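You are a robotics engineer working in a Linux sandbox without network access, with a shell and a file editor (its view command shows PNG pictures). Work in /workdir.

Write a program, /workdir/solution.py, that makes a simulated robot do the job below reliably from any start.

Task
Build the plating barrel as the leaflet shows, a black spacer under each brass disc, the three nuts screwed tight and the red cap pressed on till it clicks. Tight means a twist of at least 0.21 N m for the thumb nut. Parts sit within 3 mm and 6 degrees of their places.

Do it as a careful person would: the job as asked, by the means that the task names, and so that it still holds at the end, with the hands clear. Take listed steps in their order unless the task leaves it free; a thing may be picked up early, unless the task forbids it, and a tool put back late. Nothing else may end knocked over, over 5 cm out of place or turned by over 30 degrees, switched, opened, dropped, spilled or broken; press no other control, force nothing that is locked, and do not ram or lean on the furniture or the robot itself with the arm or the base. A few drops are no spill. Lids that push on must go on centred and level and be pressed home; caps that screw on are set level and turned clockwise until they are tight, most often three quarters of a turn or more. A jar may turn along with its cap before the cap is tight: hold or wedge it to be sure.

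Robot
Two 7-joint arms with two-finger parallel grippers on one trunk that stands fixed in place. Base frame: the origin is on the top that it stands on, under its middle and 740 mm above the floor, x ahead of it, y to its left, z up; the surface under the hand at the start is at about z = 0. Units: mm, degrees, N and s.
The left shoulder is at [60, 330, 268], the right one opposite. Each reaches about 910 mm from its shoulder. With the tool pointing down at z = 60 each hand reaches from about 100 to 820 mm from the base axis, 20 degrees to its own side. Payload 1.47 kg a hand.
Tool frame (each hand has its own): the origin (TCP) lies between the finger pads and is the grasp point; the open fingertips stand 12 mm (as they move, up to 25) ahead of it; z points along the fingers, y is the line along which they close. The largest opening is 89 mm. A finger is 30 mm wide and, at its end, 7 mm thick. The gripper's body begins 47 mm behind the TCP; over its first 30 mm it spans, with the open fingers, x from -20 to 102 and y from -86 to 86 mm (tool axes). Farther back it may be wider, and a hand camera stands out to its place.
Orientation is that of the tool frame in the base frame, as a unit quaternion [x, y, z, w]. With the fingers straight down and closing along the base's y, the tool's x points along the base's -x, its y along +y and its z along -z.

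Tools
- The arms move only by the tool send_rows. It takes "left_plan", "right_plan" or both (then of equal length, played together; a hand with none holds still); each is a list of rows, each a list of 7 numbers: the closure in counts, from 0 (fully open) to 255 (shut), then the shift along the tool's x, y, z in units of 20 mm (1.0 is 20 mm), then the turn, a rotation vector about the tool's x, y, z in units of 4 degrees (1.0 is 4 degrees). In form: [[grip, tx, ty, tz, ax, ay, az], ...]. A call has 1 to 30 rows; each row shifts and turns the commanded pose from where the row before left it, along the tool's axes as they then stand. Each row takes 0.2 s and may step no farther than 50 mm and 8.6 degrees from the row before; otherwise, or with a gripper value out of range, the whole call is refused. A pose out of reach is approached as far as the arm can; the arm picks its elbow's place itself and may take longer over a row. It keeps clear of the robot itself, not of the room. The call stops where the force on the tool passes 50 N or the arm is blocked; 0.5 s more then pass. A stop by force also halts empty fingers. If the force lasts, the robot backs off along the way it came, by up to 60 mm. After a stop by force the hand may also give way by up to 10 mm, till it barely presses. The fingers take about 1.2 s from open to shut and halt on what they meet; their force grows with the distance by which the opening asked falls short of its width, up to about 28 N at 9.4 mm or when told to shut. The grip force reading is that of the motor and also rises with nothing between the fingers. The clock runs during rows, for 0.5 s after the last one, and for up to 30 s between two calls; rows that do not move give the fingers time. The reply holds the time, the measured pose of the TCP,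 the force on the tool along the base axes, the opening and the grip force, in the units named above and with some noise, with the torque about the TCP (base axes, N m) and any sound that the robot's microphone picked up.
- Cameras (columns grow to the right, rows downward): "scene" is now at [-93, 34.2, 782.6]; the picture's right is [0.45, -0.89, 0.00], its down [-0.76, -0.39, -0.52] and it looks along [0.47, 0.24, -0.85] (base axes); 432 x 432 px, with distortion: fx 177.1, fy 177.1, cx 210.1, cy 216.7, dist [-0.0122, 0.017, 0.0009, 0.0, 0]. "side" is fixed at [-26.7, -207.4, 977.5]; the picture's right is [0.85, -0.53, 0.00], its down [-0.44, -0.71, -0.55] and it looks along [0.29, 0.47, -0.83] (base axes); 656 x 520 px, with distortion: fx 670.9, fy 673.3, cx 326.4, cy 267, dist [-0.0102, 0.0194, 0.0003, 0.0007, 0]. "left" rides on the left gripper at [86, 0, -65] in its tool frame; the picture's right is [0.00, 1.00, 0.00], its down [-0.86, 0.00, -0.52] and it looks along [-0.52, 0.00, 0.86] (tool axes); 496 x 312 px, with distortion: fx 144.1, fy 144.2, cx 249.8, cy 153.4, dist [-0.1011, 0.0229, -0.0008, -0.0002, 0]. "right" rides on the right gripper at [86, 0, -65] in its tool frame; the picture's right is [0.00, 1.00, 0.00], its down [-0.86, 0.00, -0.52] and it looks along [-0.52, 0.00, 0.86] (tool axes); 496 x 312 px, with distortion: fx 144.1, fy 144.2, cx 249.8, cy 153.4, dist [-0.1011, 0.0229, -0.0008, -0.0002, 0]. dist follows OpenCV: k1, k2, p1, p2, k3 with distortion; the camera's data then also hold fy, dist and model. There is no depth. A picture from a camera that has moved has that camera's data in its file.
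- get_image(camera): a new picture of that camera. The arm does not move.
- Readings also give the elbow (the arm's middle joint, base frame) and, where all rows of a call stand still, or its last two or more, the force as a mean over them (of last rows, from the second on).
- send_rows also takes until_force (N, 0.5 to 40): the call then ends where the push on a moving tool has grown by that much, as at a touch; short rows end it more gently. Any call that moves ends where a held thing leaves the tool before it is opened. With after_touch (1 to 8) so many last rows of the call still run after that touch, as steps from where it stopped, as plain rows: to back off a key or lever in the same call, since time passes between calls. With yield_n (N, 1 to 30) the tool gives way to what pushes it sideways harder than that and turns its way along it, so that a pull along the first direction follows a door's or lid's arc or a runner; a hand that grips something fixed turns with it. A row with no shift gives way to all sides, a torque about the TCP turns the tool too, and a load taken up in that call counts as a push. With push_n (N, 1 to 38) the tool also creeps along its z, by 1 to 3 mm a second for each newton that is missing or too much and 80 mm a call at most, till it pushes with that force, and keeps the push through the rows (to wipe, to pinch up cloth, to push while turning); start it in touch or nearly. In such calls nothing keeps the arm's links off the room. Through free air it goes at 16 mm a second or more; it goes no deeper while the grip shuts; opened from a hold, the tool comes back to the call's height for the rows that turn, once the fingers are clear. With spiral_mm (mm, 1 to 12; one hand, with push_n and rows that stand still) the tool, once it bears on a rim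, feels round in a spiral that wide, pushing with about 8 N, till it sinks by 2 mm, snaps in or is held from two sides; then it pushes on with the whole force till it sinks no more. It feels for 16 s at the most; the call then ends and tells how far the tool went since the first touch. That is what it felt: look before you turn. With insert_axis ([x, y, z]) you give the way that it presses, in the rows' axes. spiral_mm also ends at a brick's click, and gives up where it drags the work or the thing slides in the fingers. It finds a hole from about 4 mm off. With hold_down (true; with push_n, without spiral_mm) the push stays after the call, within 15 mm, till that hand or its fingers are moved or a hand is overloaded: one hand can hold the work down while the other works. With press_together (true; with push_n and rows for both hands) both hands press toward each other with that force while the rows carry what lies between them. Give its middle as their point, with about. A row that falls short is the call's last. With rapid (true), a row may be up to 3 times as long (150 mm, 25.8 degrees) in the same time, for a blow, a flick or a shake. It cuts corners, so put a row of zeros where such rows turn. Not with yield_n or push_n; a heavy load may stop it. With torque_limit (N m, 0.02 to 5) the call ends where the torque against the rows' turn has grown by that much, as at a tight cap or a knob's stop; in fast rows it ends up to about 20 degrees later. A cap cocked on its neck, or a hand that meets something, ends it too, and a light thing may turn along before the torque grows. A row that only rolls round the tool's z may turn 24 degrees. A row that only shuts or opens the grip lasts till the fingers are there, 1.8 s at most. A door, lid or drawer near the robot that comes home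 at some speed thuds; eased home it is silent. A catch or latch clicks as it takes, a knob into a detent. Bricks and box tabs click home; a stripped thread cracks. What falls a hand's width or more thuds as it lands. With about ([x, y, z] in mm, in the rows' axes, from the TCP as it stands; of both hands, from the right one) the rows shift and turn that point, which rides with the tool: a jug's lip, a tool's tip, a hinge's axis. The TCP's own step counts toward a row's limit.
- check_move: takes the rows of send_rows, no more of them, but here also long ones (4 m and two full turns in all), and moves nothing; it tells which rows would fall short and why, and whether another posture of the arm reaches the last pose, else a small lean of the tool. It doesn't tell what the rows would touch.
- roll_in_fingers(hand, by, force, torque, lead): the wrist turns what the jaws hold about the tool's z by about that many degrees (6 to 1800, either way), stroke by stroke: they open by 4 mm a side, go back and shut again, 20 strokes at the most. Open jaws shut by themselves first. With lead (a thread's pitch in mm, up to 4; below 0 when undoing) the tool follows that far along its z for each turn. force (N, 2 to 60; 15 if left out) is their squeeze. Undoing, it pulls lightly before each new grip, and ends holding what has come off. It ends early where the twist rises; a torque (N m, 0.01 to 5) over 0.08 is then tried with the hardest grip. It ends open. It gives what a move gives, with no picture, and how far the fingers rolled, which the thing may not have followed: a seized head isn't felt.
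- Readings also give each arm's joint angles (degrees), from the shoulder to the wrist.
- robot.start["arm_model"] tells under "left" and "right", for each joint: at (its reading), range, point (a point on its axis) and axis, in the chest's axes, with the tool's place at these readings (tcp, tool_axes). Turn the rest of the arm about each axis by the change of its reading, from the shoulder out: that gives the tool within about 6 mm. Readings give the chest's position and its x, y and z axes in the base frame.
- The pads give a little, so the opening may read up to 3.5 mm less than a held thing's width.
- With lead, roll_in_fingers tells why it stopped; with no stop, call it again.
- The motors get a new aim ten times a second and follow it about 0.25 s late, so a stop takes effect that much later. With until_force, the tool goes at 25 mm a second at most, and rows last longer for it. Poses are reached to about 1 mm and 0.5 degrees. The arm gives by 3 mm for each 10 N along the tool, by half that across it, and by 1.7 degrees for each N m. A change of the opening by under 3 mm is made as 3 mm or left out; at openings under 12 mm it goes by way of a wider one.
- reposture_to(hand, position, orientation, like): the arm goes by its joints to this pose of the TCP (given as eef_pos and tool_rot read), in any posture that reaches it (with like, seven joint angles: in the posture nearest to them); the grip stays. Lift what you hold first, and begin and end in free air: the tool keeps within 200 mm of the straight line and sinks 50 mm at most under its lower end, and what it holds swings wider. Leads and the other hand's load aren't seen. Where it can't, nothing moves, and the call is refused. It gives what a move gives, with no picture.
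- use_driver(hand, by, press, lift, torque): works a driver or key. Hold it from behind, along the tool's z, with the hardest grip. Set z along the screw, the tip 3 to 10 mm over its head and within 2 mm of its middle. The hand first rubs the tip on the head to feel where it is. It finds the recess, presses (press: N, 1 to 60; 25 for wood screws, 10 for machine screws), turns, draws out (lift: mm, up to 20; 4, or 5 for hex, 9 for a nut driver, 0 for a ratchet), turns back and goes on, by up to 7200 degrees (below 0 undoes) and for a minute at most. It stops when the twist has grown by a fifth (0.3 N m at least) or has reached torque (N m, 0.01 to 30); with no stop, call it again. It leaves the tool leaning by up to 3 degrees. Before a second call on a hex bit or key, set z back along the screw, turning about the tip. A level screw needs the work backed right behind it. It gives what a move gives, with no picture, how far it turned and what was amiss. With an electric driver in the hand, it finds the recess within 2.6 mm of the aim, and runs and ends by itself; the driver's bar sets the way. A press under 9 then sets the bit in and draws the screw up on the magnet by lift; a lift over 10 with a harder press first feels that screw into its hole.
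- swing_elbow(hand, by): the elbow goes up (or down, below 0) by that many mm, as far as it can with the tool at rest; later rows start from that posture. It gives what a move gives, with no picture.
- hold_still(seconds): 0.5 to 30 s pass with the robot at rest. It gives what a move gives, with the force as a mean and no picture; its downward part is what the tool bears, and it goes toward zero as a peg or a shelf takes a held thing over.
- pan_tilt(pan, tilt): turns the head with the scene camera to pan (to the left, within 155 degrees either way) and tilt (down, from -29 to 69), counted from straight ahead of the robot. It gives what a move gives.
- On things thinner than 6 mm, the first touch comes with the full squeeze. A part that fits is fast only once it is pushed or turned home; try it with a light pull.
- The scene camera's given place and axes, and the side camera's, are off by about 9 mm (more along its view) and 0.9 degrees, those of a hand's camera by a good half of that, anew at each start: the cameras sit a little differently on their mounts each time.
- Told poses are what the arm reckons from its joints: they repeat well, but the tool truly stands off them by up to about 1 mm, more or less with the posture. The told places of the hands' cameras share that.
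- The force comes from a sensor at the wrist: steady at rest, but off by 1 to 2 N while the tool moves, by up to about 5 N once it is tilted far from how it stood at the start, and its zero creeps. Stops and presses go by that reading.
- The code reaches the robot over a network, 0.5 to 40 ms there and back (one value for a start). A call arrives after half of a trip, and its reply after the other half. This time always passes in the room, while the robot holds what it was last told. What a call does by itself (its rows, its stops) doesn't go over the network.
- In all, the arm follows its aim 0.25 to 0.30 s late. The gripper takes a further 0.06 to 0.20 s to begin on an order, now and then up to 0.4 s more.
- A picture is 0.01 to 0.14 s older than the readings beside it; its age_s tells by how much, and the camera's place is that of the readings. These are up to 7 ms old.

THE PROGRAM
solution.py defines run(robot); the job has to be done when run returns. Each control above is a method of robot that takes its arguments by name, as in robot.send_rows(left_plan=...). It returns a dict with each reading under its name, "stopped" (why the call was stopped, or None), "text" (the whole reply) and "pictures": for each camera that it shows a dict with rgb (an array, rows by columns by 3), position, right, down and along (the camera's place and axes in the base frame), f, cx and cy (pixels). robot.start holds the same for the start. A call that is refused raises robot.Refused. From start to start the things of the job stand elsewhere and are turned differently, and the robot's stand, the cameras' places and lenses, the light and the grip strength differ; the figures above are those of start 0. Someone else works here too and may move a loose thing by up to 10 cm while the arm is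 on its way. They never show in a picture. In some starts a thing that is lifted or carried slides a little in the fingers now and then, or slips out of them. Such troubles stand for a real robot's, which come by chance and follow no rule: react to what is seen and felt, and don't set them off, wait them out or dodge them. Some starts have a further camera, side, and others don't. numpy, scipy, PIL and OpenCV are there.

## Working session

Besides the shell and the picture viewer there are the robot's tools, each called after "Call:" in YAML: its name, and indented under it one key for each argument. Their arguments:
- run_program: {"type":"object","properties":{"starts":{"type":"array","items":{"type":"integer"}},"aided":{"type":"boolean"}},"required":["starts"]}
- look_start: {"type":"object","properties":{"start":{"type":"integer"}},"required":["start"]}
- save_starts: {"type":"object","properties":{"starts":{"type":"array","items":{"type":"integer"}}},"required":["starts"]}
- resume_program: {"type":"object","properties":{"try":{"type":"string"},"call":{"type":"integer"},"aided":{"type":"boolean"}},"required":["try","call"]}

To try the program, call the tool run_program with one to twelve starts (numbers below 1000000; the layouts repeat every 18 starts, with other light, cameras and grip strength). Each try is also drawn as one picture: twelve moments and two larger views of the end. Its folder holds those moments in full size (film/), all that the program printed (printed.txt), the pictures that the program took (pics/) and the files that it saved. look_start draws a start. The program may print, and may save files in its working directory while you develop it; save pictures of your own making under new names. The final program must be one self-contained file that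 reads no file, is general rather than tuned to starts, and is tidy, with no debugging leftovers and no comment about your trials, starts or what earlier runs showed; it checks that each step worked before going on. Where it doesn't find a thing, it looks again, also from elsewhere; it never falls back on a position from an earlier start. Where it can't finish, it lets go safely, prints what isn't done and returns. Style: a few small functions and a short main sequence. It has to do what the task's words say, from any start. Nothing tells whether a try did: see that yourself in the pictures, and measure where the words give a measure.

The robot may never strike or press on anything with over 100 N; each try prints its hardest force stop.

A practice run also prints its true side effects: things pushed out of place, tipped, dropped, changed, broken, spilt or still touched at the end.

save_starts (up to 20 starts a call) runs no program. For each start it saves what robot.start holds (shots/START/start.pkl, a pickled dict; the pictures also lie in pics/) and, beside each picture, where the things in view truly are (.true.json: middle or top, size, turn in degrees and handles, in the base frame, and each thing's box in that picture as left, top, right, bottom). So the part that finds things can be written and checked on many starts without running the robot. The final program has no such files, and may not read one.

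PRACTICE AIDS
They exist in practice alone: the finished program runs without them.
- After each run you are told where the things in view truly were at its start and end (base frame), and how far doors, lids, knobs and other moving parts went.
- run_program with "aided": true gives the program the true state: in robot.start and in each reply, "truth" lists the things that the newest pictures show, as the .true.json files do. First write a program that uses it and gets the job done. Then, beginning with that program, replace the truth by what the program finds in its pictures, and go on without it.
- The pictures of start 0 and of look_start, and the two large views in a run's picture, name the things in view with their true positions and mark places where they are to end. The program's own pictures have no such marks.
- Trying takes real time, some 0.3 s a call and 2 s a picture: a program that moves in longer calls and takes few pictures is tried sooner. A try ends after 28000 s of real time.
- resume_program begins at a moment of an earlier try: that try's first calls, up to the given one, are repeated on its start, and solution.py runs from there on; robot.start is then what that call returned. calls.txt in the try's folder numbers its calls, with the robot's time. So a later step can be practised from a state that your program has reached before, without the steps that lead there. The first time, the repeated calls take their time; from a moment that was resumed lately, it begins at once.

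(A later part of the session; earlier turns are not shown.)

```bash
cd /workdir && cat src/50_plan.py src/60_handle.py
```

```text
Plan = namedtuple("Plan", "cost arm thing heading lean pos rot")


def gripper(opening):
    """Points on the underside of the gripper and its camera, in the tool frame."""
    half = opening / 2
    fingers = [(15, half, 25), (15, half + 7, 25), (15, half + 13, 14), (15, half + 13, -22),
               (8, 52 + 0.42 * opening, -35 - 0.35 * opening), (30, 50, -85), (30, 45, -260)]
    body = [(-50, 30, -260), (-58, 18, -131), (-58, 18, -75), (-27, 45, -75), (-20, 50, -47), (20, 50, -47), (30, 45, -85),
            (55, 15, -100), (73, 15, -72), (90, 15, -62), (110, 15, -92), (50, 30, -170), (50, 30, -260)]
    fingers, body = (np.vstack([np.linspace(a, b, 2 + int(np.linalg.norm(np.subtract(a, b)) / 8))
                                for a, b in zip(corners, corners[1:])]) for corners in (fingers, body))
    return np.vstack([fingers * [x, y, 1] for x in np.linspace(-1, 1, 5) for y in (-1, 1)]
                     + [body * [1, y, 1] for y in np.linspace(-1, 1, 7)])


def grasp(thing, heading, lean=0, short=0):
    """The tool's pose with the fingers on a thing; a leaning tool uses the pads' lower corners, unless it stops short."""
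    rot = pointing(heading, lean)
    point = thing.pose[:3] + 37 * (lean in TURNING and "panel" in thing.name) * np.sign(lean) * unit(heading)
    lowest = 25 * np.cos(np.radians(lean)) + 15 * abs(np.sin(np.radians(lean)))
    return at_height(point - rot @ [(8 - short) * np.sign(lean), 0, 20], thing.pose[2] + thing.kind.tips + lowest), rot


def standoff(rot):
    """The way back from a grasp to where the camera sees the thing ahead of the fingers."""
    return -55 * rot[:, 2] if rot[2, 0] > 0 else 55 * UP


def rights(thing, heading, lean):
    """Whether a quarter turn from this grip would bring a fallen part nearer to upright."""
    along = np.sign(lean) * unit(heading - thing.pose[3])[0]
    return "upturned" in thing.name or (abs(along) if thing.name.endswith(("spacer", "panel")) else along) > 0.5


def plans(bench, thing, holds=None, held=None, short=0):
    """The ways to take a thing, or to set the held one in its place, by pairs of arm and lean; the best first."""
    width, twist = (held.width, held.twist) if held else (thing.kind.width, 0)
    holds = [(held.arm, held.lean)] if held else list(holds or product(bench.arms, thing.kind.leans))
    body, found = gripper(width + 14), []
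    near = [other for other in bench.things if 0.5 < other.distance(thing.pose[:3]) < 300 or other is bench.wheel and thing.kind.turns]
    for (arm, lean), heading in product(holds, thing.pose[3] - twist + np.arange(0, 360, thing.kind.period)):
        if thing.kind.turns and lean in TURNING and not held and not rights(thing, heading, lean):
            continue
        pos, rot = held.tool([*thing.pose[:3], heading + twist], thing.pose[2]) if held else grasp(thing, heading, lean, short)
        wrist, points = pos - 247 * rot[:, 2] - arm.shoulder, pos + body @ rot.T
        roll, span = wrap(heading - bearing(wrist)), np.hypot(flat(wrist) - 76, wrist[2])
        if span > 108 and flat(wrist) < 660 and abs(roll) < (170 if lean else 155):
            points = np.vstack([points, points + standoff(rot)]) if lean < 0 and not held else points
            room = min(clearance(points, near).min(), flat(points - bench.other(arm).shoulder).min() - 127)
            cost = (abs(roll) / 60 + max(0, 135 - span) / 6 + max(0, flat(wrist) - 540) / 40 + abs(lean) / 15
                    + max(0, 14 - room) / 2 + (arm is not bench.working) + short / 2)
            cost += max(0, 50 - abs(roll)) / 10 * (lean < -30)  # the tool would come into line with the forearm
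            cost += 5 * sum((plan.arm, plan.lean) == (arm, lean) and abs(wrap(plan.heading - heading)) < 35
                            and flat(plan.thing.pose - thing.pose) < 15 for plan in bench.failed)
            if room > 2:
                found.append(Plan(cost, arm, thing, heading, lean, pos, rot))
    return sorted(found, key=lambda plan: plan.cost)


def grips(bench, thing):
    """All ways to take a thing; in a tight corner, the pads' far edges only just reach past its middle."""
    leans = (1, -1, 20, -20) if thing.solids[0][3] > 15 else (1, -1)
    options = plans(bench, thing)
    for short in (13, 18) * bool(flat(thing.shape).max() < 25):
        options = options or plans(bench, thing, product(bench.arms, leans), short=short)
    return options


def sweep(bench, arm, pose):
    """The widest clockwise turn that the hand has room for at a nut: its first heading and its angle."""
    middle = bearing(pose[:3] - arm.shoulder)
    rolls = np.sort([wrap(plan.heading - middle) for plan in plans(bench, Thing("nut", pose), [(arm, 0)])])
    rolls = max(np.split(rolls, np.flatnonzero(np.diff(rolls) > 16) + 1), key=len)
    return middle + rolls[-1], rolls[-1] - rolls[0]


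def hover(bench, options, opening=None):
    """Fly to above the first of the plans that the arm can really get down to."""
    for plan in options[:12]:
        above = at_height(plan.pos, TRAVEL)
        if plan.arm.posture(above, plan.rot) is not None:
            bench.use(plan.arm)
            plan.arm.rise()
            if opening:
                plan.arm.fingers(opening)
            if plan.arm.fly(above, plan.rot) and plan.arm.can_slide(plan.pos):
                bench.plan = plan
                return plan
        bench.failed.append(plan)
    raise Trouble("neither hand can get there")


def approach(bench, options):
    """Bring an open hand to just short of a thing; gives the plan that it took."""
    plan = hover(bench, options, options and options[0].thing.kind.width + 14)
    if plan.lean < 0:
        plan.arm.slide(plan.pos + 90 * UP, step=30)
    plan.arm.slide(plan.pos + standoff(plan.rot), step=30)
    return plan


def margin(bench, thing):
    """The room between a thing's outline and the other things."""
    return clearance(placed(thing.shape, thing.pose)[:, :3] * [1, 1, 0], [other for other in bench.things if other is not thing]).min()


def free_spots(bench, name, start):
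    """Roomy places amid the kit where a part can be set down, the handiest first."""
    (near, right), (far, left), kind = *bench.area(), KINDS[name]
    spots = np.array([[x, y, 0] for x in range(near, far, 20) for y in np.arange(right, left, 20)])
    room = np.minimum(clearance(spots, bench.things), clearance(spots, bench.named("base")) - 80)
    order = np.argsort(flat(spots - start) / 20 - np.minimum(room, kind.solids[0][2] + 55))
    parts = (Thing(name, [*spots[i], yaw]) for i in order if room[i] > 25 for yaw in range(0, kind.period, 30))
    return (part for part in parts if margin(bench, part) > 12)


def rests(bench, hold, holds=None):
    """The ways to put a held part down, in its holder if it will go in, so that it can be taken again with one of these holds."""
    name = hold.thing.name
    spots = chain(bench.holders(name) if hold.misses < 2 else [], free_spots(bench, name, hold.arm.pos))
    return (plan for spot in spots for plan in plans(bench, spot, held=hold)[:2]
            if plan.cost < 14 and plans(bench, Thing(name, [*spot.pose[:3], plan.heading + hold.twist]), holds))
CAMERA = np.array([86, 0, -65])
FEEL = [(0, 0), (1.3, 0), (-1.3, 0), (0, 1.3), (0, -1.3), (2.6, 0), (-2.6, 0), (1.5, 1.5), (-1.5, -1.5), (1.5, -1.5),
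        (-1.5, 1.5), (0, 2.6), (0, -2.6)]


class Hold:
    """A thing between the fingers, and how it sits there."""

    def __init__(self, bench, arm, thing, lean, pos, rot, width):
        self.bench, self.arm, self.thing, self.lean, self.width = bench, arm, thing, lean, width
        self.offset = (thing.pose[:3] - pos) @ rot * [1, 0, 1]
        self.twist = wrap(thing.pose[3] - bearing(rot[:, 0])) if thing.name.startswith(("plate", "lying")) else 0
        self.sight_line, self.slid, self.slack = -rot[2], 0, thing.solids[-1][3] - thing.kind.tips + 1
        self.misses = 0

    def pose(self):
        return np.array([*(self.arm.pos + self.arm.rot @ self.offset), bearing(self.arm.rot[:, 0]) + self.twist])

    def tool(self, pose, z):
        """The tool's pose that puts the thing's foot at height z over a pose."""
        rot = pointing(pose[3] - self.twist, self.lean)
        return at_height(pose, z) - rot @ self.offset, rot

    def lower(self, pose, z, speed, force):
        return self.arm.lower(at_height(pose, z) - self.arm.rot @ self.offset, speed, force)

    def check(self):
        if self.arm.opening < self.width - 2.5:
            self.bench.hold = None
            raise Lost(self.thing)

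    def measure(self, picture):
        """See how the thing sits. The camera tells it only across its line of sight; if low, it has likely slid down."""
        kind, pose = self.thing.kind, self.pose() - [0, 0, 0, self.twist]
        lip = (placed(kind.lip, pose)[:, :3].mean(0) - self.arm.pos) @ self.arm.rot - CAMERA
        self.sight_line = lip / lip[2]
        shift, score = scan(picture, kind.lip, kind.channel, pose, self.arm.rot[:, 0], 14)
        if score > 0.03 and (abs(shift) > 1.5 or self.thing.name == "panel"):
            self.offset[0] += shift
            if shift > 1.5:
                self.slip(-shift / self.sight_line[0])

    def slip(self, drop):
        """Take the thing to be so much farther along the line of sight, if it can have slid so far and still be held."""
        if -1.5 < self.slid + drop < self.slack:
            self.slid, self.offset = self.slid + drop, self.offset + self.sight_line * drop

    def touches(self, z):
        """The thing's foot has met something at this height: that settles where on the line of sight it is."""
        if abs(self.pose()[2] - z) > 1.5:
            self.slip((z - self.pose()[2]) / (self.arm.rot[2] @ self.sight_line))

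    def quarter_turn(self):
        """From now on carry a fallen part with the tool leaning the other way, which turns the part toward upright."""
        name, before, after, angle = self.thing.kind.turns
        middle = self.offset + before * pointing(0, self.lean)[2]
        self.twist = 90 if self.thing.name == "lying panel" else 180 * (self.lean < 0)
        self.lean -= angle * np.sign(self.lean)
        up = pointing(0, self.lean)[2]
        corner = min(up @ [x, 0, 25] for x in (-15, 15))
        self.offset, self.sight_line = middle - up * max(after, middle @ up - corner + 1), -up
        self.thing.become(name, self.thing.pose)

    def release(self):
        self.arm.fingers(max(14, self.width + 9))
        self.bench.hold = None
        self.arm.slide(self.arm.pos + 20 * UP, step=10)


def locate(bench, thing, pictures, reach=14):
    """Bring a thing's pose up to date from pictures that should show it."""
    turning = thing.kind.period > 15
    pose = search(pictures, thing.shape, thing.kind.channel, thing.pose, reach, (-4, -2, 0, 2, 4) if turning else (0,))[0]
    pose, support = fit(pictures, thing.shape, thing.kind.channel, pose, (0, 1, 3) if turning else (0, 1))
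    if support < 0.2:
        raise Lost(thing)
    bench.move(thing, pose)


def locate_panel(bench, panel, picture):
    """Seen edge on, a panel's ends are unclear: its place along the slot is taken from the rack."""
    if panel in bench.racked():
        rack = bench.named("rack")[0]
        rack.shape = box(70, 216, 30, 1, 0)
        locate(bench, rack, [picture], 10)
    shift, score = scan(picture, panel.shape, LIGHT, panel.pose, unit(panel.pose[3] + 90), 4)
    if score < 0.03:
        raise Lost(panel)
    panel.pose = panel.at(0, shift)


def pick(bench, options):
    _, arm, thing, _, lean, pos, rot = approach(bench, options)
    before, fell = thing.pose, bool(thing.kind.turns)
    if thing.name == "panel":
        locate_panel(bench, thing, arm.look())
    elif not fell:
        locate(bench, thing, [arm.look()])
    if thing.name == "rod" and thing.pose[2]:
        bench.rod_hole = thing.pose
    spin = turn((thing.pose - before)[3] * UP)
    pos, rot = thing.pose[:3] + spin @ (pos - before[:3]), spin @ rot
    arm.slide(pos + 30 * UP, rot, step=10)
    if arm.lower(pos, 10 if fell else 25) or fell:
        arm.fingers(0)
        if arm.opening > 3 if fell else abs(arm.opening - thing.kind.width) < 2:
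            bench.hold = Hold(bench, arm, thing, lean, arm.pos, arm.rot, float(arm.opening))
            bench.remove(thing)
            arm.slide(arm.pos + 30 * UP, step=8)
            arm.rise()
            return bench.hold.check()
        arm.fingers(thing.kind.width + 14)
    arm.slide(arm.pos + 30 * UP, step=10)
    raise Lost(thing)


def set_aside(bench, holds=None):
    """Put the held part down where it can be taken again with one of these holds."""
    hold = bench.hold
    plan = hover(bench, list(islice(rests(bench, hold, holds), 12)))
    hold.check()
    hold.thing.pose = pose = np.r_[plan.thing.pose[:3], plan.heading + hold.twist]
    if pose[2]:
        seat(hold, enter(hold, pose, 18 if hold.thing.name == "rod" else 32))
    else:
        hold.arm.slide(*hold.tool(pose, 35), step=20)
        seat(hold, pose, 35)
    bench.things.append(hold.thing)


def routes(bench, goal):
    """The ways to pick up a part for this place, the best first; and the holds that can set it there, with their costs."""
    leans = goal.kind.leans if goal.name == "panel" else (0,)
    holds = {(plan.arm, plan.lean): plan.cost for plan in plans(bench, goal, product(bench.arms, leans))[::-1]}
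    if goal.name == "nut":
        holds = {hold: cost for hold, cost in holds.items() if sweep(bench, hold[0], goal.pose)[1] > 70}
    parts = [part for part in bench.named(goal.name) if part not in bench.racked()] or bench.named(goal.name)
    options = [plan._replace(cost=plan.cost + holds.get((plan.arm, plan.lean), min(holds.values()) + 12))
               for part in parts if holds for plan in grips(bench, part)]
    return sorted(options, key=lambda plan: plan.cost), holds


def drag(bench, shift):
    """Draw the wheel along the bench by what stands out of its middle."""
    name, z = bench.handle
    _, arm, handle, heading, *_ = hover(bench, plans(bench, Thing(name, bench.wheel.at(0, 0, z)), product(bench.arms, [0])), 44)
    arm.slide(at_height(arm.pos, 215), step=30)
    locate(bench, bench.wheel, [arm.look()])
    handle.pose = start = bench.wheel.at(0, 0, z)
    arm.slide(grasp(handle, heading)[0] + 25 * UP, step=10)
    if arm.lower(grasp(handle, heading)[0]):
        arm.fingers(0)
        arm.slide(arm.pos + shift, step=3, until_force=8)
        arm.fingers(44)
        bench.wheel.pose[:2] = arm.pos[:2]
    bench.find_again(bench.wheel)
    bench.dragged += at_height(bench.wheel.pose - start, 0)


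def roomier(bench, name, place):
    """The shift of the wheel that makes a part easiest to bring, or None if it is easy enough as it is."""
    def effort():
        return min([plan.cost for plan in routes(bench, Thing(name, wheel.at(*place)))[0]], default=99)

    wheel, start, best = bench.wheel, bench.wheel.pose, None
    least, others = effort(), [thing for thing in bench.things if thing is not wheel]
    for reach, angle in product((35, 70, 105), range(0, 360, 30)):
        wheel.pose = start + [*reach * unit(angle), 0]
        if least > 21 and clearance(np.linspace(start, wheel.pose, 6)[1:, :3], others).min() > 84:
            cost = effort() + 3 + reach / 35
            if cost < least:
                least, best = cost, reach * unit(angle)
    wheel.pose = start
    return best


def fetch(bench, name, place):
    """Get a part into a hand and above its place (x, y, z, yaw) on the wheel; gives the place as the hand is turned."""
    shift = roomier(bench, name, place) if bench.handle and not bench.hold else None
    if shift is not None:
        drag(bench, shift)
    goal = Thing(name, bench.wheel.at(*place))
    options, holds = routes(bench, goal)
    if not bench.hold:
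        pick(bench, options)
    if (bench.hold.arm, bench.hold.lean) not in holds:
        set_aside(bench, holds)
        pick(bench, plans(bench, bench.things[-1], holds))
    inward = (bench.wheel.pose - goal.pose)[:3]  # the camera sees most from over the wheel's middle
    plan = hover(bench, sorted(plans(bench, goal, held=bench.hold), key=lambda plan: plan.cost - inward @ unit(plan.heading) / 10))
    bench.hold.check()
    return (*place[:3], plan.heading + bench.hold.twist - bench.wheel.pose[3])


def sight(bench, place, z):
    """Come down to height z over the place; see where exactly it is, and how the part sits in the fingers."""
    hold = bench.hold
    hold.arm.slide(at_height(hold.arm.pos, z), step=30)
    hold.check()
    picture = hold.arm.look()
    if hold.thing.name != "plate":
        locate(bench, bench.wheel, [picture])
    hold.measure(picture)
    return bench.wheel.at(*place)


def gauge(hold, pose, rim):
    """The rod's holes are too shallow to tell a rod that has slid from one that is stuck: it first touches down beside them."""
    beside = pose + [*10 * hold.arm.rot[:, 1], 0]
    hold.arm.slide(*hold.tool(beside, min(rim + 7 + hold.slack, hold.pose()[2])), step=20)
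    hold.lower(beside, rim - hold.slid - 3, 12, 3)
    hold.touches(rim)
    hold.arm.slide(hold.arm.pos + 5 * UP, step=5)


def enter(hold, pose, rim, depth=6):
    """Bring the thing's foot in, at least so deep below a rim at that height, feeling about for the way in."""
    if hold.thing.name == "rod":
        gauge(hold, pose, rim)
    hold.arm.slide(*hold.tool(pose, min(rim + 7 + hold.slack, hold.pose()[2])), step=20)
    for shift in FEEL:
        aim = pose + [*(pointing(bearing(hold.arm.rot[:, 0])) @ [*shift, 0]), 0]
        if hold.lower(aim, rim + 2.5, 15, 4):
            hold.lower(aim, rim - depth - 3, 7, 4)
        if rim - depth < hold.pose()[2] < rim - 4:
            hold.lower(aim, rim - depth - 3, 7, 9)
        hold.check()
        if hold.pose()[2] < rim - depth:
            return aim
        hold.touches(rim)
        hold.arm.slide(hold.arm.pos + 5 * UP, step=5)
    hold.misses += 1
    raise Trouble(f"the {hold.thing.name} will not go in")


def seat(hold, pose, play=16):
    """Lower the thing to its pose and let go."""
    if hold.lower(pose, pose[2] + 4, 25, 8):
        hold.lower(pose, pose[2] - 0.5, 7, 5)
    hold.check()
    if hold.pose()[2] > pose[2] + play:
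        raise Trouble(f"the {hold.thing.name} will not go home")
    hold.release()


def shows(picture, thing):
    shape = {"plate": PLATE, "panel": PANEL}.get(thing.name, thing.shape)  # what the wheel leaves in sight of them
    pose, score = search([picture], shape, thing.kind.channel, thing.pose, 2)
    return score + fit([picture], shape, thing.kind.channel, pose, (2,))[1] > (0.45 if thing.name == "plate" else 0.7)


def confirm(bench, name, place):
    """Look whether the part just let go of sits in its place on the wheel; if in doubt, look again from all round."""
    arm = bench.working
    arm.rise(215)
    if not shows(arm.look(), Thing(name, bench.wheel.at(*place))):
        bench.find_again(bench.wheel)
        part = Thing(name, bench.wheel.at(*place))
        if not any(shows(picture, part) for picture in bench.circle(arm, bench.wheel.pose[:3])):
            raise Lost(part)
```

```bash
cd /workdir && cat src/63_panel.py src/65_recover.py src/70_steps.py src/90_main.py
```

```text
HALF = np.array([24, 2.5, 45])  # a panel's half width, thickness and length
SKIN = np.array([cell for cell in product(*(np.r_[-1, np.arange(1 - n, n, 2) / n, 1] for n in (10, 1, 18)))
                 if np.sum(np.abs(cell) == 1) == 1])  # patches of one size all over it, in those units


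def stray_beige(picture, panels):
    """How much each pixel speaks for a panel other than these; a thing that might hide one says little against it."""
    logs = np.log(picture.colours[:182])
    warmth, redness = logs @ BEIGE, logs[..., 0] - logs[..., 1]
    beige = np.clip(np.min([warmth / 0.22, (0.75 - warmth) / 0.3, (0.15 - redness) / 0.08], 0), 0, 1)
    votes = cv2.morphologyEx(beige, cv2.MORPH_OPEN, np.ones((3, 3))) - 0.5
    votes[(votes < 0) & (np.ptp(logs, axis=2) > 0.12)] /= 4
    for panel in panels:
        corners = np.array([panel.at(*corner)[:3] for corner in product((-25, 25), (-3, 3), (-2, 92))])
        cv2.fillConvexPoly(votes, cv2.convexHull(np.int32(picture.project(corners) + 0.5)), 0)
    return votes


def support(picture, votes, points):
    return cv2.remap(votes, np.float32(picture.project(points)), None, cv2.INTER_LINEAR)


def coverage(picture, votes, middles, axes):
    """For each pose of a panel, the votes within its silhouette."""
    eye, camera = picture.camera()
    facing = np.maximum(np.einsum("ni,nij->nj", eye - middles, axes) @ np.trunc(SKIN).T, 0)
    area = 500 * facing / np.maximum((middles - eye) @ camera[:, 2:], 100) ** 3
    return np.sum(area * support(picture, votes, middles[:, None] + SKIN * HALF @ axes.transpose(0, 2, 1)), 1)


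def spot_panel(bench, pictures):
    """The middle and the axes of the panel, in any attitude, that explains the most stray beige; and its score."""
    fitted = [Thing("panel", bench.wheel.at(*slot_place(angle))) for angle in bench.filled]
    views = [(picture, stray_beige(picture, bench.named("panel") + fitted)) for picture in pictures]
    cells = np.vstack([GROUND[::5, ::5] + z * UP for z in range(5, 110, 20)])
    cells = cells.reshape(-1, 3)[np.argsort(-sum(support(*view, cells) for view in views).ravel())[:100]]
    random = np.random.default_rng(0)
    middles, axes = np.tile(cells, (15, 1)), turn(random.normal(0, 120, (1500, 3)))
    for spread in np.geomspace(14, 0.4, 24):
        middles[:, 2] = np.maximum(middles[:, 2], abs(axes[:, 2]) @ HALF)
        scores = sum(coverage(*view, middles, axes) for view in views) * (1 - middles[:, 2] / 1000)
        best = np.tile(np.argsort(-scores)[:40], 10)
        jolt = random.normal(0, spread, (2, 400, 3)) * random.random((400, 1)) * (np.arange(400) >= 40)[:, None]
        middles, axes = middles[best] + jolt[0], turn(2 * jolt[1]) @ axes[best]
    return middles[0], axes[0], scores.max()


def seek_panel(bench, place):
    """Find the stray panel, round its last place or else all over the bench, and see from all sides how it lies."""
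    pictures = []
    for _ in range(3):
        bench.use(min(bench.arms, key=lambda arm: abs(flat(place - arm.shoulder) - 350)))
        pictures += bench.views(place, (-30, 85))
        middle, axes, score = spot_panel(bench, pictures) if pictures else (place, None, 0)
        if score < 0.15:
            pictures += bench.overview()
            middle = spot_panel(bench, pictures)[0]
        elif flat(middle - place) < 60:
            return middle, axes
        place = middle
    raise GiveUp("a panel is nowhere to be seen")


def probe(point, yaw, width, period=180):
    """A stand-in for a stray panel, to plan the fingertips to a point of it."""
    thing = Thing("lying panel", [*point[:2], max(point[2], 0), yaw])
    thing.kind = thing.kind._replace(width=width, tips=3, period=period, leans=(0,))
    return thing


def pinches(bench, middle, axes):
    """Ways to take a panel that lies askew: by its faces if it is steep, else by its sides. They reach down till they touch."""
    points, probes = middle + SKIN * HALF @ axes.T, []
    if abs(axes[2, 1]) < 0.6:
        for depth in (30, 20, 12):
            top, across = points[points[:, 2] > points[:, 2].max() - depth], bearing(axes[:, 1])
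            probes.append((probe(at_height(top.mean(0), top[:, 2].min()), across + 90, np.ptp(top @ unit(across))), 2 - depth / 15))
    elif abs(axes[2, 0]) < 0.45:
        for along in (0, -18, 18, -34, 34):
            point = middle + along * axes[:, 2] - (24 * abs(axes[2, 0]) + 2.5) * UP
            probes.append((probe(point, bearing(axes[:, 2]), 48), abs(along) / 15))
    options = (plan._replace(cost=plan.cost + extra, pos=plan.pos - 8 * UP) for thing, extra in probes for plan in plans(bench, thing))
    return sorted((plan for plan in options if plan.cost < 16), key=lambda plan: plan.cost)


def draw_out(bench, middle, axes):
    """Press on a panel with the shut fingers and draw it toward open ground; gives how far."""
    def bother(way):
        path = clearance((footprint + np.linspace(0, way, int(flat(way) / 10))[:, None]), bench.things)
        end = Thing("lying panel", [*(middle + way)[:2], 0, bearing(axes[:, 2])])
        return (50 * np.sum(np.mean(path < 1, 1)) + flat(way) / 10 + flat(end.pose[:2] - np.clip(end.pose[:2], *bench.area()))
                - min(path[-1].min(), 30) / 2 + 20 * (not plans(bench, end, product(bench.arms, [0]))))

    def passable(plan, way):
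        shifts = np.vstack([np.linspace(0, way, 6)[1:], way - plan.thing.pose[2] * UP])
        return clearance(plan.pos + gripper(0) @ plan.rot.T + shifts[:, None], bench.things).min() > 2

    footprint = (middle + SKIN[::7] * HALF @ axes.T) * [1, 1, 0]
    presses = [plan for x, z in product((0, -14, 14), (0, -30, 30))
               for plan in plans(bench, probe(middle + axes @ [x, 0, z] + 2.5 * UP, 0, -14, 30))]
    for way in sorted((reach * unit(angle) for reach in (40, 70, 100, 130) for angle in range(0, 360, 15)), key=bother)[:12]:
        lead = unit(bearing(way))
        options = sorted(presses, key=lambda plan: plan.cost + flat(plan.pos - middle - 20 * lead) / 10 + plan.pos[2] / 10)
        options = list(islice((plan for plan in options if passable(plan, way)), 6))
        if options:
            plan = hover(bench, options)
            plan.arm.fingers(0)
            plan.arm.slide(plan.pos + 40 * UP, step=30)
            if not plan.arm.lower(plan.pos - 15 * UP, 15, 3):
                plan.arm.slide(plan.arm.pos + way, step=5, push_n=6)
            plan.arm.rise()
            return way
    raise GiveUp("a panel lies where the hands cannot get at it")


def stand_panel(bench, panel):
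    """Work a stray panel into the open, a move at a time, and stand it up."""
    for _ in range(8):
        bench.remove(panel)
        middle, axes = seek_panel(bench, panel.pose[:3])
        up = abs(axes[2]).argmax()
        square, floor = abs(axes[2, up]), middle[2] - HALF[up]
        alone = clearance((middle + SKIN * HALF @ axes.T) * [1, 1, 0], bench.things).min() > 8
        slots = [slot for slot in bench.holders("panel") if flat(slot.pose[:3] - middle) < 10 and abs(axes[2, 2]) > 0.98]
        panel.become(("lying edgewise panel", "lying panel", "panel")[up],
                     slots[0].pose if slots else [*middle[:2], 0 if alone or floor < 5 else floor, bearing(axes[:, 2 * (up < 2)])])
        if up == 2 and (alone or slots or square > 0.995):
            return bench.things.append(panel)
        settled = alone or square > 0.993 and floor < 5
        if options := settled and plans(bench, panel, turning_holds(bench, panel.name)):
            pick(bench, options)
            bench.hold.quarter_turn()
            return set_aside(bench)
        panel.become("lying panel", [*middle[:2], middle[2] - abs(axes[2]) @ HALF, 0])
        if options := pinches(bench, middle, axes):
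            pick(bench, options)
            hold = bench.hold
            hold.thing, hold.offset = panel, hold.offset + (panel.pose - hold.thing.pose)[:3] @ hold.arm.rot
            set_aside(bench, turning_holds(bench, panel.name))
        else:
            panel.pose[:3] += draw_out(bench, middle, axes)
    raise GiveUp("a panel cannot be stood up")
def close_views(bench, thing):
    pictures = []
    for lean in (-35, 0, 20):
        with suppress(Trouble):
            pictures.append(approach(bench, plans(bench, thing, product(bench.arms, [lean]))).arm.look())
    return pictures


def judge(pictures, suspect, expected):
    """The posture whose outline fits a part best, the expected one if in doubt; with its pose and its score."""
    found = []
    for name in [suspect.name] if suspect.name.endswith("rod") else postures(suspect.name):
        kind = KINDS[name]
        pose, score = search(pictures, kind.shape, kind.channel, suspect.pose, 3 if name == "rod" else 8, turns_to_try(name))
        pose, support = fit(pictures, kind.shape, kind.channel, pose, (0, 1, 3) if "lying" in name else (0, 1))
        found.append((score + support + 0.1 * (name == expected), name, pose, score))
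    return max(found, key=lambda one: one[0])[1:]


def suspects(bench, thing, laid):
    """Where a part may be: where it was just laid, or else where the pictures show something like it, in any posture."""
    if laid:
        yield thing
    pictures, tried = bench.views(thing.pose[:3]) + bench.overview(), []
    found = (one for name in postures(thing.name) for one in bench.spot_parts(pictures, name, 1))
    for suspect, score in sorted(found, key=lambda one: -one[1]):
        if score > 0.08 and len(tried) < 4 and all(flat(suspect.pose - pose) > 20 for pose in tried):
            tried.append(suspect.pose)
            yield suspect


def seek(bench, thing, laid):
    """Find a part that has been moved, dropped or laid down, and see how it lies."""
    bench.remove(thing)
    for suspect in suspects(bench, thing, laid):
        name, pose, score = judge(close_views(bench, suspect) or bench.views(suspect.pose[:3]), suspect, thing.name)
        if score > 0.25:
            if suspect is thing and name == thing.name:  # its ends may look alike, but it lies as it was laid
                pose[3] = thing.pose[3] + wrap(pose[3] - thing.pose[3], 180)
            thing.become(name, pose)
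            return bench.things.append(thing)
    raise GiveUp(f"the {thing.name} is nowhere to be seen")


def turning_holds(bench, name):
    """The holds on a fallen part after whose quarter turn there is somewhere to set it down."""
    holds = []
    for arm, lean in product(bench.arms, TURNING):
        trial = Thing(name, [0, 0, 0, 0])
        hold = Hold(bench, arm, trial, lean, *grasp(trial, 0, lean), trial.kind.width)
        hold.quarter_turn()
        holds += [(arm, lean)] * any(rests(bench, hold))
    if not holds:
        raise GiveUp(f"there is no room to stand the {name} up")
    return holds


def recover(bench, thing):
    """Find a thing again. A part that has fallen over is brought into the open and stood up, a quarter turn at a time."""
    if thing.name in ("wheel", "plate", "rack"):
        return bench.find_again(thing)
    if thing.name.endswith("panel"):
        return stand_panel(bench, thing)
    for moves in range(8):
        seek(bench, thing, moves > 0)
        if not thing.kind.turns:
            return
        pick(bench, margin(bench, thing) > 0 and plans(bench, thing, turning_holds(bench, thing.name)) or grips(bench, thing))
        if bench.hold.lean in TURNING:
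            bench.hold.quarter_turn()
        set_aside(bench, turning_holds(bench, thing.name) if thing.kind.turns else None)
    raise GiveUp(f"the {thing.name} cannot be stood up")
PITCH = 1.25
TIGHT = 0.21


def fit_rod(bench):
    place = fetch(bench, "rod", (0, 0, 16, 0))
    bench.hold.arm.slide(*bench.hold.tool(sight(bench, place, TRAVEL), 150))
    seat(bench.hold, enter(bench.hold, sight(bench, place, 190), 26))
    bench.wheel.shape = wheel_shape()
    confirm(bench, "rod", place)
    bench.handle = "rod", 2


def thread(bench, name, z):
    """Slip a spacer or a disc over the rod, as far down as the hand can follow it; it slides the rest of the way."""
    place = fetch(bench, name, (0, 0, max(z, 78.5), 0))
    seat(bench.hold, enter(bench.hold, sight(bench, place, 220), 147))
    confirm(bench, name, (0, 0, z, 0))


def fit_panel(bench, angle):
    place = fetch(bench, "panel", slot_place(angle))
    seat(bench.hold, enter(bench.hold, sight(bench, place, 255), 107.5, 12))
    bench.wheel.shape = wheel_shape(bench.filled + [angle])
    confirm(bench, "panel", place)
    bench.filled.append(angle)


def fit_plate(bench):
    """The plate hides the wheel from the hand that holds it, so that hand looks at the wheel first."""
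    goal, bench.wheel.shape = Thing("plate", bench.wheel.at(0, 0, 107.5)), wheel_shape(bench.filled)
    if not bench.hold:
        options, holds = routes(bench, goal)
        arm = hover(bench, sorted(plans(bench, goal, holds), key=lambda plan: plan.arm is not options[0].arm)).arm
        arm.slide(at_height(arm.pos, 200), step=30)
        locate(bench, bench.wheel, [arm.look()])
    place = fetch(bench, "plate", (0, 0, 107.5, 0))
    seat(bench.hold, enter(bench.hold, sight(bench, place, 200), 131), 4)
    bench.wheel.shape = np.vstack([placed(PLATE, [0, 0, 107.5, 0]), copies(ring(3.5, 130, 1, 117.5, (61.5, 0)), STUDS)])
    bench.wheel.solids = bench.wheel.solids + [(0, 0, 76, 135)]
    confirm(bench, "plate", place)
    bench.handle = "rod", 32


def tighten(arm, rest, twists):
    """Turn slowly and bear down, so that the barrel cannot turn along; True once the nut has twice taken enough twist."""
    arm.send([[arm.grip, 0, 0, 0, 0, 0, 0]] * 4, push_n=6)
    for _ in range(5):
        arm.roll(12, 2, push_n=6)
        twists.append(arm.torque[2] - rest)
        spare = 0.05 if len(twists) < 15 else 0.02  # less for a grip that keeps slipping on the knurl
        if sum(twist > TIGHT + spare for twist in twists) > 1:
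            return True
    return False


def screw(bench, hold, pose):
    """Spin the nut down its stud, stroke by stroke, till it bears on the plate; then turn it tight."""
    arm, top, turned, seated, twists = hold.arm, hold.arm.pos[2], 0, False, []
    first, angle = sweep(bench, arm, pose)
    while turned < 3600:
        if seated:
            if tighten(arm, rest, twists):
                return
            seated = max(twists[-3:]) > 0.1
        else:
            room = angle / 2 - wrap(first - bearing(arm.rot[:, 0]) - angle / 2)
            stroke, step = (min(room, 240), 8) if turned + room > 1900 else (room, 24)
            seated = arm.roll(stroke, step, push_n=3, torque_limit=0.1)["stopped"] and turned > 900
        arm.fingers(40)
        back = angle / 2 + wrap(first - bearing(arm.rot[:, 0]) - angle / 2)
        turned += back if turned else stroke
        arm.roll(-back)
        arm.slide(at_height(pose, top - min(turned * PITCH / 360, 4)), pointing(first), step=5)
        rest = arm.torque[2]
        arm.fingers(0)
        hold.check()
    raise GiveUp("the nut does not get tight")


def fit_nut(bench, angle):
    place = fetch(bench, "nut", (*61.5 * unit(angle)[:2], 117.5, 0))
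    hold = bench.hold
    pose = enter(hold, sight(bench, place, 215), 129.5, 2.8)
    try:
        screw(bench, hold, pose)
    finally:
        hold.release()
    hold.arm.rise(215)
    hold.arm.fly(hold.arm.pos, pointing(pose[3]))
    confirm(bench, "nut", place)


def fit_bush(bench):
    place = fetch(bench, "bush", (0, 0, 119.5, 0))
    seat(bench.hold, enter(bench.hold, enter(bench.hold, sight(bench, place, 225), 147), 131))
    confirm(bench, "bush", place)
    bench.handle = "bush", 119.5


def fit_cap(bench):
    """Push the cap onto the rod till it clicks and is home."""
    place = fetch(bench, "cap", (0, 0, 142, 0))
    hold, pose = bench.hold, sight(bench, place, 225)
    for shift in FEEL[:7]:
        aim, hold.arm.heard = pose + [*(hold.arm.rot @ [*shift, 0]), 0], ""
        hold.arm.slide(*hold.tool(aim, 156), step=20)
        hold.lower(aim, 128, 7, 20)
        hold.check()
        if "snap" in hold.arm.heard or hold.pose()[2] < 143.5:
            hold.release()
            return confirm(bench, "cap", place)
    raise Trouble("the cap does not click")


def put_back(bench):
    """Return the barrel to its place, if it had to be drawn aside."""
    if flat(bench.dragged) > 25:
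        drag(bench, -bench.dragged)
    if flat(bench.dragged) > 40:
        raise Trouble("the barrel is not back in its place")
def persist(bench, step, *details):
    """Do a step. After a mishap, put down what is held or find what has gone astray, and try again another way."""
    mishap, astray = None, {}
    for _ in range(10):
        try:
            if mishap and bench.hold and "wheel" not in astray:
                set_aside(bench)
            for name in reversed(list(astray)):
                recover(bench, astray[name])
                del astray[name]
            return step(bench, *details)
        except Trouble as trouble:
            print(f"Trouble: {trouble}.")
            mishap = trouble
            bench.failed += [bench.plan] if bench.plan else []
            if isinstance(trouble, Lost):
                astray[trouble.thing.name.split()[-1]] = trouble.thing
    raise GiveUp(mishap)


def let_go(bench):
    """Put down what is held: in a free place, or else on whatever is below."""
    with suppress(Trouble):
        set_aside(bench)
    if bench.hold:
        with suppress(Trouble):
            bench.hold.lower(bench.hold.pose(), 0, 25, 4)
        bench.hold.release()


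def run(robot):
    steps = [("finding the parts", Bench.survey), ("rod", fit_rod)]
    for layer in range(3):
        steps += [(f"spacer {layer + 1}", thread, "spacer", 30 + 24 * layer), (f"disc {layer + 1}", thread, "disc", 46 + 24 * layer)]
    steps += [(f"panel {count}", fit_panel, angle) for count, angle in enumerate(SLOTS, 1)] + [("end plate", fit_plate)]
    steps += [(f"nut {count}", fit_nut, angle) for count, angle in enumerate(STUDS, 1)]
    steps += [("bush", fit_bush), ("cap", fit_cap), ("putting the barrel back", put_back)]
    bench = Bench(robot)
    try:
        while steps:
            persist(bench, *steps[0][1:])
            steps.pop(0)
        print("The plating barrel is built.")
    except (GiveUp, robot.Refused) as reason:
        print(f"Stopped because {reason}. Not done: {', '.join(step[0] for step in steps)}.")
        if bench.hold:
            let_go(bench)
    bench.working.park()
```

```bash
cd /workdir && cat dev/mock.py dev/t43.py dev/x8.py dev/t56.py dev/lib.py dev/sum.sh dev/lg.sh; ls runs | tail -30; nproc
```

```text
import pickle,numpy as np,sys
sys.path.insert(0,'/workdir')
from scipy.spatial.transform import Rotation
from truth import truth
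class Mock:
    class Refused(Exception): pass
    def __init__(s,i):
        s.start=pickle.load(open(f'/workdir/shots/{i}/start.pkl','rb')); s.start['truth']=truth(i); s.state=dict(s.start); s.log=[]
    def reposture_to(s,hand,position,orientation,like):
        s.log.append((hand,np.array(s.state[hand+'_joint angles']),np.array(like)))
        s.state.update({hand+'_eef_pos':position,hand+'_tool_rot':orientation,hand+'_joint angles':like,'stopped':None}); return dict(s.state)
    def get_image(s,camera): return dict(s.state)
    def send_rows(s,**k):
        for h in ('left','right'):
            for r in k.get(h+'_plan',[]):
                R=Rotation.from_quat(s.state[h+'_tool_rot']); s.state[h+'_eef_pos']=np.array(s.state[h+'_eef_pos'])+R.apply(np.array(r[1:4])*20)
                s.state[h+'_tool_rot']=(R*Rotation.from_rotvec(np.array(r[4:])*4,degrees=True)).as_quat()
        return dict(s.state)
from lib import *
from mock import Mock
Mock.check_move=lambda s,**k:{'text':''}
def locate(*a,**k): pass
def locate_panel(*a,**k): pass
Arm.look=lambda s:None
def fingers(s,o): s.grip=255.; s.robot.state[s.side+'_opening']=s.opening=o or B.plan.thing.kind.width
Arm.fingers=fingers
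_h=hover
def hover(b,o,*a):
    p=_h(b,o,*a); print('   hover',p.thing.name,p.arm.side,p.thing.pose,p.heading%360,p.lean,round(p.cost,1),p.pos); return p
def seek(b,t):
    if t not in b.things: b.things.append(t)
    print('  seek',t.name,t.pose)
import lib; lib.seek=seek; lib.hover=hover; lib.locate=locate; lib.locate_panel=locate_panel
for run,i in (('034_start4',4),('034_start8',8)):
  R=recs(run)
  for name in ('lying spacer','upturned nut','upturned cap','upturned bush','lying panel','lying rod'):
    B=b=Bench(Mock(i)); b.things=[Thing(n,p) for n,p in R[20].things]; b.wheel=b.named('wheel')[0]; b.rod_hole=b.named('tray')[0].at(-84,62,9)
    base=name.split()[-1]; old=b.named(base)[0]; b.things.remove(old)
    sp=next(free_spots(b,'bush',old.pose[:3])); t=Thing(name,[*sp.pose[:3],70]); print(run,name,t.pose); t0=time.time()
    try: recover(b,t)
    except Trouble as e: print('TROUBLE',e)
    print('  time',round(time.time()-t0,1))
def listing(name):
    T=DEV['truth']; T=T['things'] if isinstance(T,dict) else T
    return [np.array([*t['centre'],t['yaw'],t['tilt']],float) for t in T if name in t['name']]
def run(robot):
    robot=Spy(robot); b=Bench(robot); b.survey(); rng=np.random.default_rng(int(abs(b.wheel.pose[0]*100)))
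    pickle.dump({k:robot.start[k] for k in('arm_model','chest position')},open('model.pkl','wb'))
    persist_=_persist; persist_(b,fit_rod); seen=[]; drops=[]; dragged=0
    for name,n in (('panel',5),('spacer',2),('disc',2)):
        for k in range(n):
            try:
                goal=Thing(name,b.wheel.at(*52*unit(SLOTS[k])[:2],16,SLOTS[k]+90) if name=='panel' else b.wheel.at(0,0,78))
                rise=Arm.rise; Arm.rise=lambda s,z=TRAVEL: rise(s,z) if not b.hold else None
                try: pick(b,routes(b,goal)[0])
                finally: Arm.rise=rise
                h=b.hold; a=h.arm; start=h.thing.pose.copy(); mode=rng.choice(['rise','fly'],p=[0.6,0.4])
                others=[t.pose.copy() for t in b.named(name)]
                if mode=='rise':
                    a.slide(at_height(a.pos,rng.uniform(a.pos[2]-10,290)),a.rot@turn(rng.normal(0,1.5,3))); top=h.pose()[2]; a.fingers(h.width+4)
                else:
                    a.rise(); top=h.pose()[2]; way=at_height(goal.pose,290)-a.pos; rows=a.rows(a.pos+way,step=40); cut=rng.integers(0,len(rows))
                    for r in rows[cut:]: r[0]=float((88.8-h.width-6)/0.35)
                    a.send(rows); a.grip=rows[-1][0]
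                b.hold=None; a.rise(); a.fingers(88); n0=len(DEV['pics']); found=None
                for c in (start[:3],b.wheel.pose[:3]):
                    for roll in (-100,0,100):
                        heading=bearing(c-a.shoulder)+roll; out=c-30*unit(heading)-a.shoulder
                        if a.fly(at_height(a.shoulder+unit(bearing(out))*np.clip(flat(out),220,600),TRAVEL),pointing(heading)):
                            a.look()
                            new=[t for t in listing(name) if all(flat(t[:2]-o[:2])>8 or t[4]%180>8 and name=='panel' for o in others) and all(np.linalg.norm(t[:3]-s[:3])>6 for s in seen)]
                            if new: found=new[0]
                    if found is not None and flat(found[:2]-c[:2])<170: break
                if found is None: print(name,mode,f"{top:.0f} none"); continue
                seen.append(found); drops.append((name,found,n0,len(DEV['pics']))); pickle.dump(drops,open('drops.pkl','wb'))
                gap=[f"{t.name}{t.distance(found[:3]*[1,1,0]):.0f}" for t in b.things if t.name in('rack','tray','wheel','leaflet','plate','base') and t.distance(found[:3]*[1,1,0])<55]
                print(name[:2],mode,f"{top:.0f}: d{flat(found[:2]-start[:2]):.0f} z{found[2]:.0f} t{found[4]:.0f}",*gap)
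                if name=='panel' and found[2]<4 and not gap and not dragged:
                    KINDS['dab']=Kind([(0,0,1,5)],ring(1,5,1),LIGHT,-14,5,None,15,(0,)); t=Thing('dab',[*found[:2],0,0]); dragged=1
                    p=hover(b,plans(b,t),0); a=p.arm; a.fingers(0); a.slide(p.pos+20*UP); a.lower(p.pos-3*UP,10,4)
                    r=a.slide(a.pos+40*unit(bearing(found[:3]-b.wheel.pose[:3])),step=4,push_n=6); f=a.force; a.rise(150); a.look()
                    t=min(listing('panel'),key=lambda t:flat(t[:2]-found[:2])); print('DRAG',t-found,f); seen.append(t); a.rise()
            except Trouble as e: print(name,e)
from t53 import *
def agree(ps,known,c,ax):
    V=[(p,stray_beige(p,known)) for p in ps]
    return cover(V,c[None],ax[None])[0]/cover([(p,abs(m)) for p,m in V],c[None],ax[None])[0]
def kn(r): return [pose[:3]+(CORNERS*1.04+[0,0,45])@turn(pose[3]*UP).T for n,pose in r.things if n=='panel']
for run in [f'040_start{s}' for s in (20,21,22,24,25,26,27,29,31,33,34,36)]:
    R=recs(run)
    for r in R[:20]: r.mount=[q.mount for q in R if q.side==r.side][-1]
    ps=[P_(r) for r in R[:10]]; known=kn(R[20])
    c,ax,sc=find(ps,known); print(run,'false',c.round(),f'{sc*10:.2f} {agree(ps,known,c,ax):.2f}',end=' | ')
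    for j in (0,2):
        gone=known[j].mean(0); k2=known[:j]+known[j+1:]
        c,ax,sc=find(ps,k2); print('slot',(c-gone).round(),abs(ax[2]).round(2),f'{sc*10:.2f} {agree(ps,k2,c,ax):.2f}',end=' | ')
    print()
for run in ('040_start26','040_start36'):
    R=recs(run); ks=[r.k for r in R if r.tag[-1] in('views','overview') and r.k>30][:13]; r0=R[ks[0]-1]; ps=[P_(R[k-1]) for k in ks]
    w=[p for n,p in r0.things if n=='wheel'][0]; n=5-len(kn(r0)); W=Thing('wheel',w)
    known=kn(r0)+[W.at(*52*unit(a)[:2],61)[:3]+CORNERS*1.04@turn((w[3]+a+90)*UP).T for a in SLOTS[:n]]
    c,ax,sc=find(ps,known); print(run,ks,c,abs(ax[2]),bearing(ax[:,2]),sc*13,agree(ps,known,c,ax))
import sys,glob,types,time,pickle
sys.path.insert(0,'/workdir/dev')
for _f in sorted(glob.glob('/workdir/src/*.py')): exec(compile(open(_f).read(),_f,'exec'))
from data import *
np.set_printoptions(suppress=True,precision=2,linewidth=170)
def wheel_truth(i):
    t=[t for t in truth(i) if 'wheel' in t['name']][0]; return np.array([*t['centre'][:2],0,t['yaw']],float)
def load(i,mounts=None):
    A={s:types.SimpleNamespace(side=s,mount=np.zeros(6) if mounts is None else mounts[i,s]) for s in('left','right')}
    return A,[(s,t,Picture(A[s],p)) for s,t,p in shots(i)]
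def draw(p,shape,pose,box=None,sc=5,gain=1.0):
    im=np.clip(p.colours*120*gain,0,255).astype(np.uint8)[:,:,::-1]
    px,n=outline(p,shape,pose)
    c=px.mean(0); h=box or int(abs(px-c).max()+8); x0,y0=int(c[0]-h),int(c[1]-h)
    im=cv2.copyMakeBorder(im,200,200,200,200,0)[y0+200:y0+200+2*h,x0+200:x0+200+2*h]
    im=cv2.resize(im,None,fx=sc,fy=sc,interpolation=cv2.INTER_CUBIC)
    for q in px: cv2.circle(im,(int((q[0]-x0+.5)*sc),int((q[1]-y0+.5)*sc)),1,(0,0,255),-1)
    return im
def sheet(ims,cols,out='/workdir/view/a.png'):
    h=max(i.shape[0] for i in ims); w=max(i.shape[1] for i in ims)
    ims=[cv2.copyMakeBorder(i,0,h-i.shape[0],0,w-i.shape[1],0) for i in ims]
    while len(ims)%cols: ims.append(ims[0]*0)
    cv2.imwrite(out,np.vstack([np.hstack(ims[i:i+cols]) for i in range(0,len(ims),cols)]))
def recs(run):
    """records of a dev run, each with .pic"""
    d=f'/workdir/runs/{run}'; R=pickle.load(open(d+'/pics.pkl','rb'))
    fs=[f for f in sorted(glob.glob(d+'/pics/*.png')) if '/000_' not in f][-len(R):]
    out=[]
    for k,(r,f) in enumerate(zip(R,fs),1):
        o=types.SimpleNamespace(**r); o.k=k; o.file=f; o.run=run; out.append(o)
    return out
def P_(r): 
    p=Picture(r,pic(r.file)); return p
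def tru(r,name,pose):
    T=r.truth; T=T['things'] if isinstance(T,dict) else T
    c=[t for t in T if name in t['name']]
    if not c: return None
    t=min(c,key=lambda t:np.linalg.norm(np.array(t['centre'][:2])-pose[:2])+abs(t['foot_top_z'][0]-pose[2]))
    return np.array([*t['centre'][:2],t['foot_top_z'][0],t['yaw'],t['tilt']],float)
def crop(r,box=(170,90,330,240),sc=3,over=(),gain=1.3):
    p=P_(r); x0,y0,x1,y1=box
    im=np.clip(p.colours*120*gain,0,255).astype(np.uint8)[y0:y1,x0:x1,::-1]; im=cv2.resize(im,None,fx=sc,fy=sc,interpolation=cv2.INTER_CUBIC)
    for shape,pose in over:
        for q in outline(p,shape,pose)[0]: cv2.circle(im,(int((q[0]-x0+.5)*sc),int((q[1]-y0+.5)*sc)),1,(0,0,255),-1)
    cv2.putText(im,f"{r.run[-3:]} {r.k}",(4,14),0,0.5,(0,255,255),1); return im
#!/bin/bash
for r in "$@"; do echo == $r; /workdir/dev/lg.sh $r 0 1e9 150 | grep -E "TROUBLE|JUDGE|FOUND|tighten True|snap|short|thud|LEFT|crack|blocked" | sed 's/rest.*//'; echo "refused: $(grep -c refused /workdir/runs/$r/log.txt)"; grep STEP /workdir/runs/$r/log.txt | awk '{printf "%s:%d ", $4, $1}'; echo; grep "shows" /workdir/runs/$r/log.txt | awk '{split($6,a,"+"); printf "%s%.2f ", substr($4,1,2),a[1]+a[2]}'; echo; done
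#!/bin/bash
# usage: lg.sh run [from_time] [to_time] : compact log
awk -v t0=${2:-0} -v t1=${3:-1e9} '($1+0>=t0 && $1+0<=t1) || $1+0==0' /workdir/runs/$1/log.txt | sed -e 's/stopped in row \([0-9]*\) ([a-z]* hand): the force on the tool changed.*was asked; the c/F@\1/' -e 's/  */ /g' | cut -c1-${4:-170}
038_start23
038_start28
039_start30
039_start32
039_start35
039_start37
040_start20
040_start21
040_start22
040_start24
040_start25
040_start26
040_start27
040_start29
040_start31
040_start33
040_start34
040_start36
041_start0
041_start1
041_start11
041_start14
041_start15
041_start2
041_start3
041_start4
041_start6
041_start7
041_start8
041_start9
2
```

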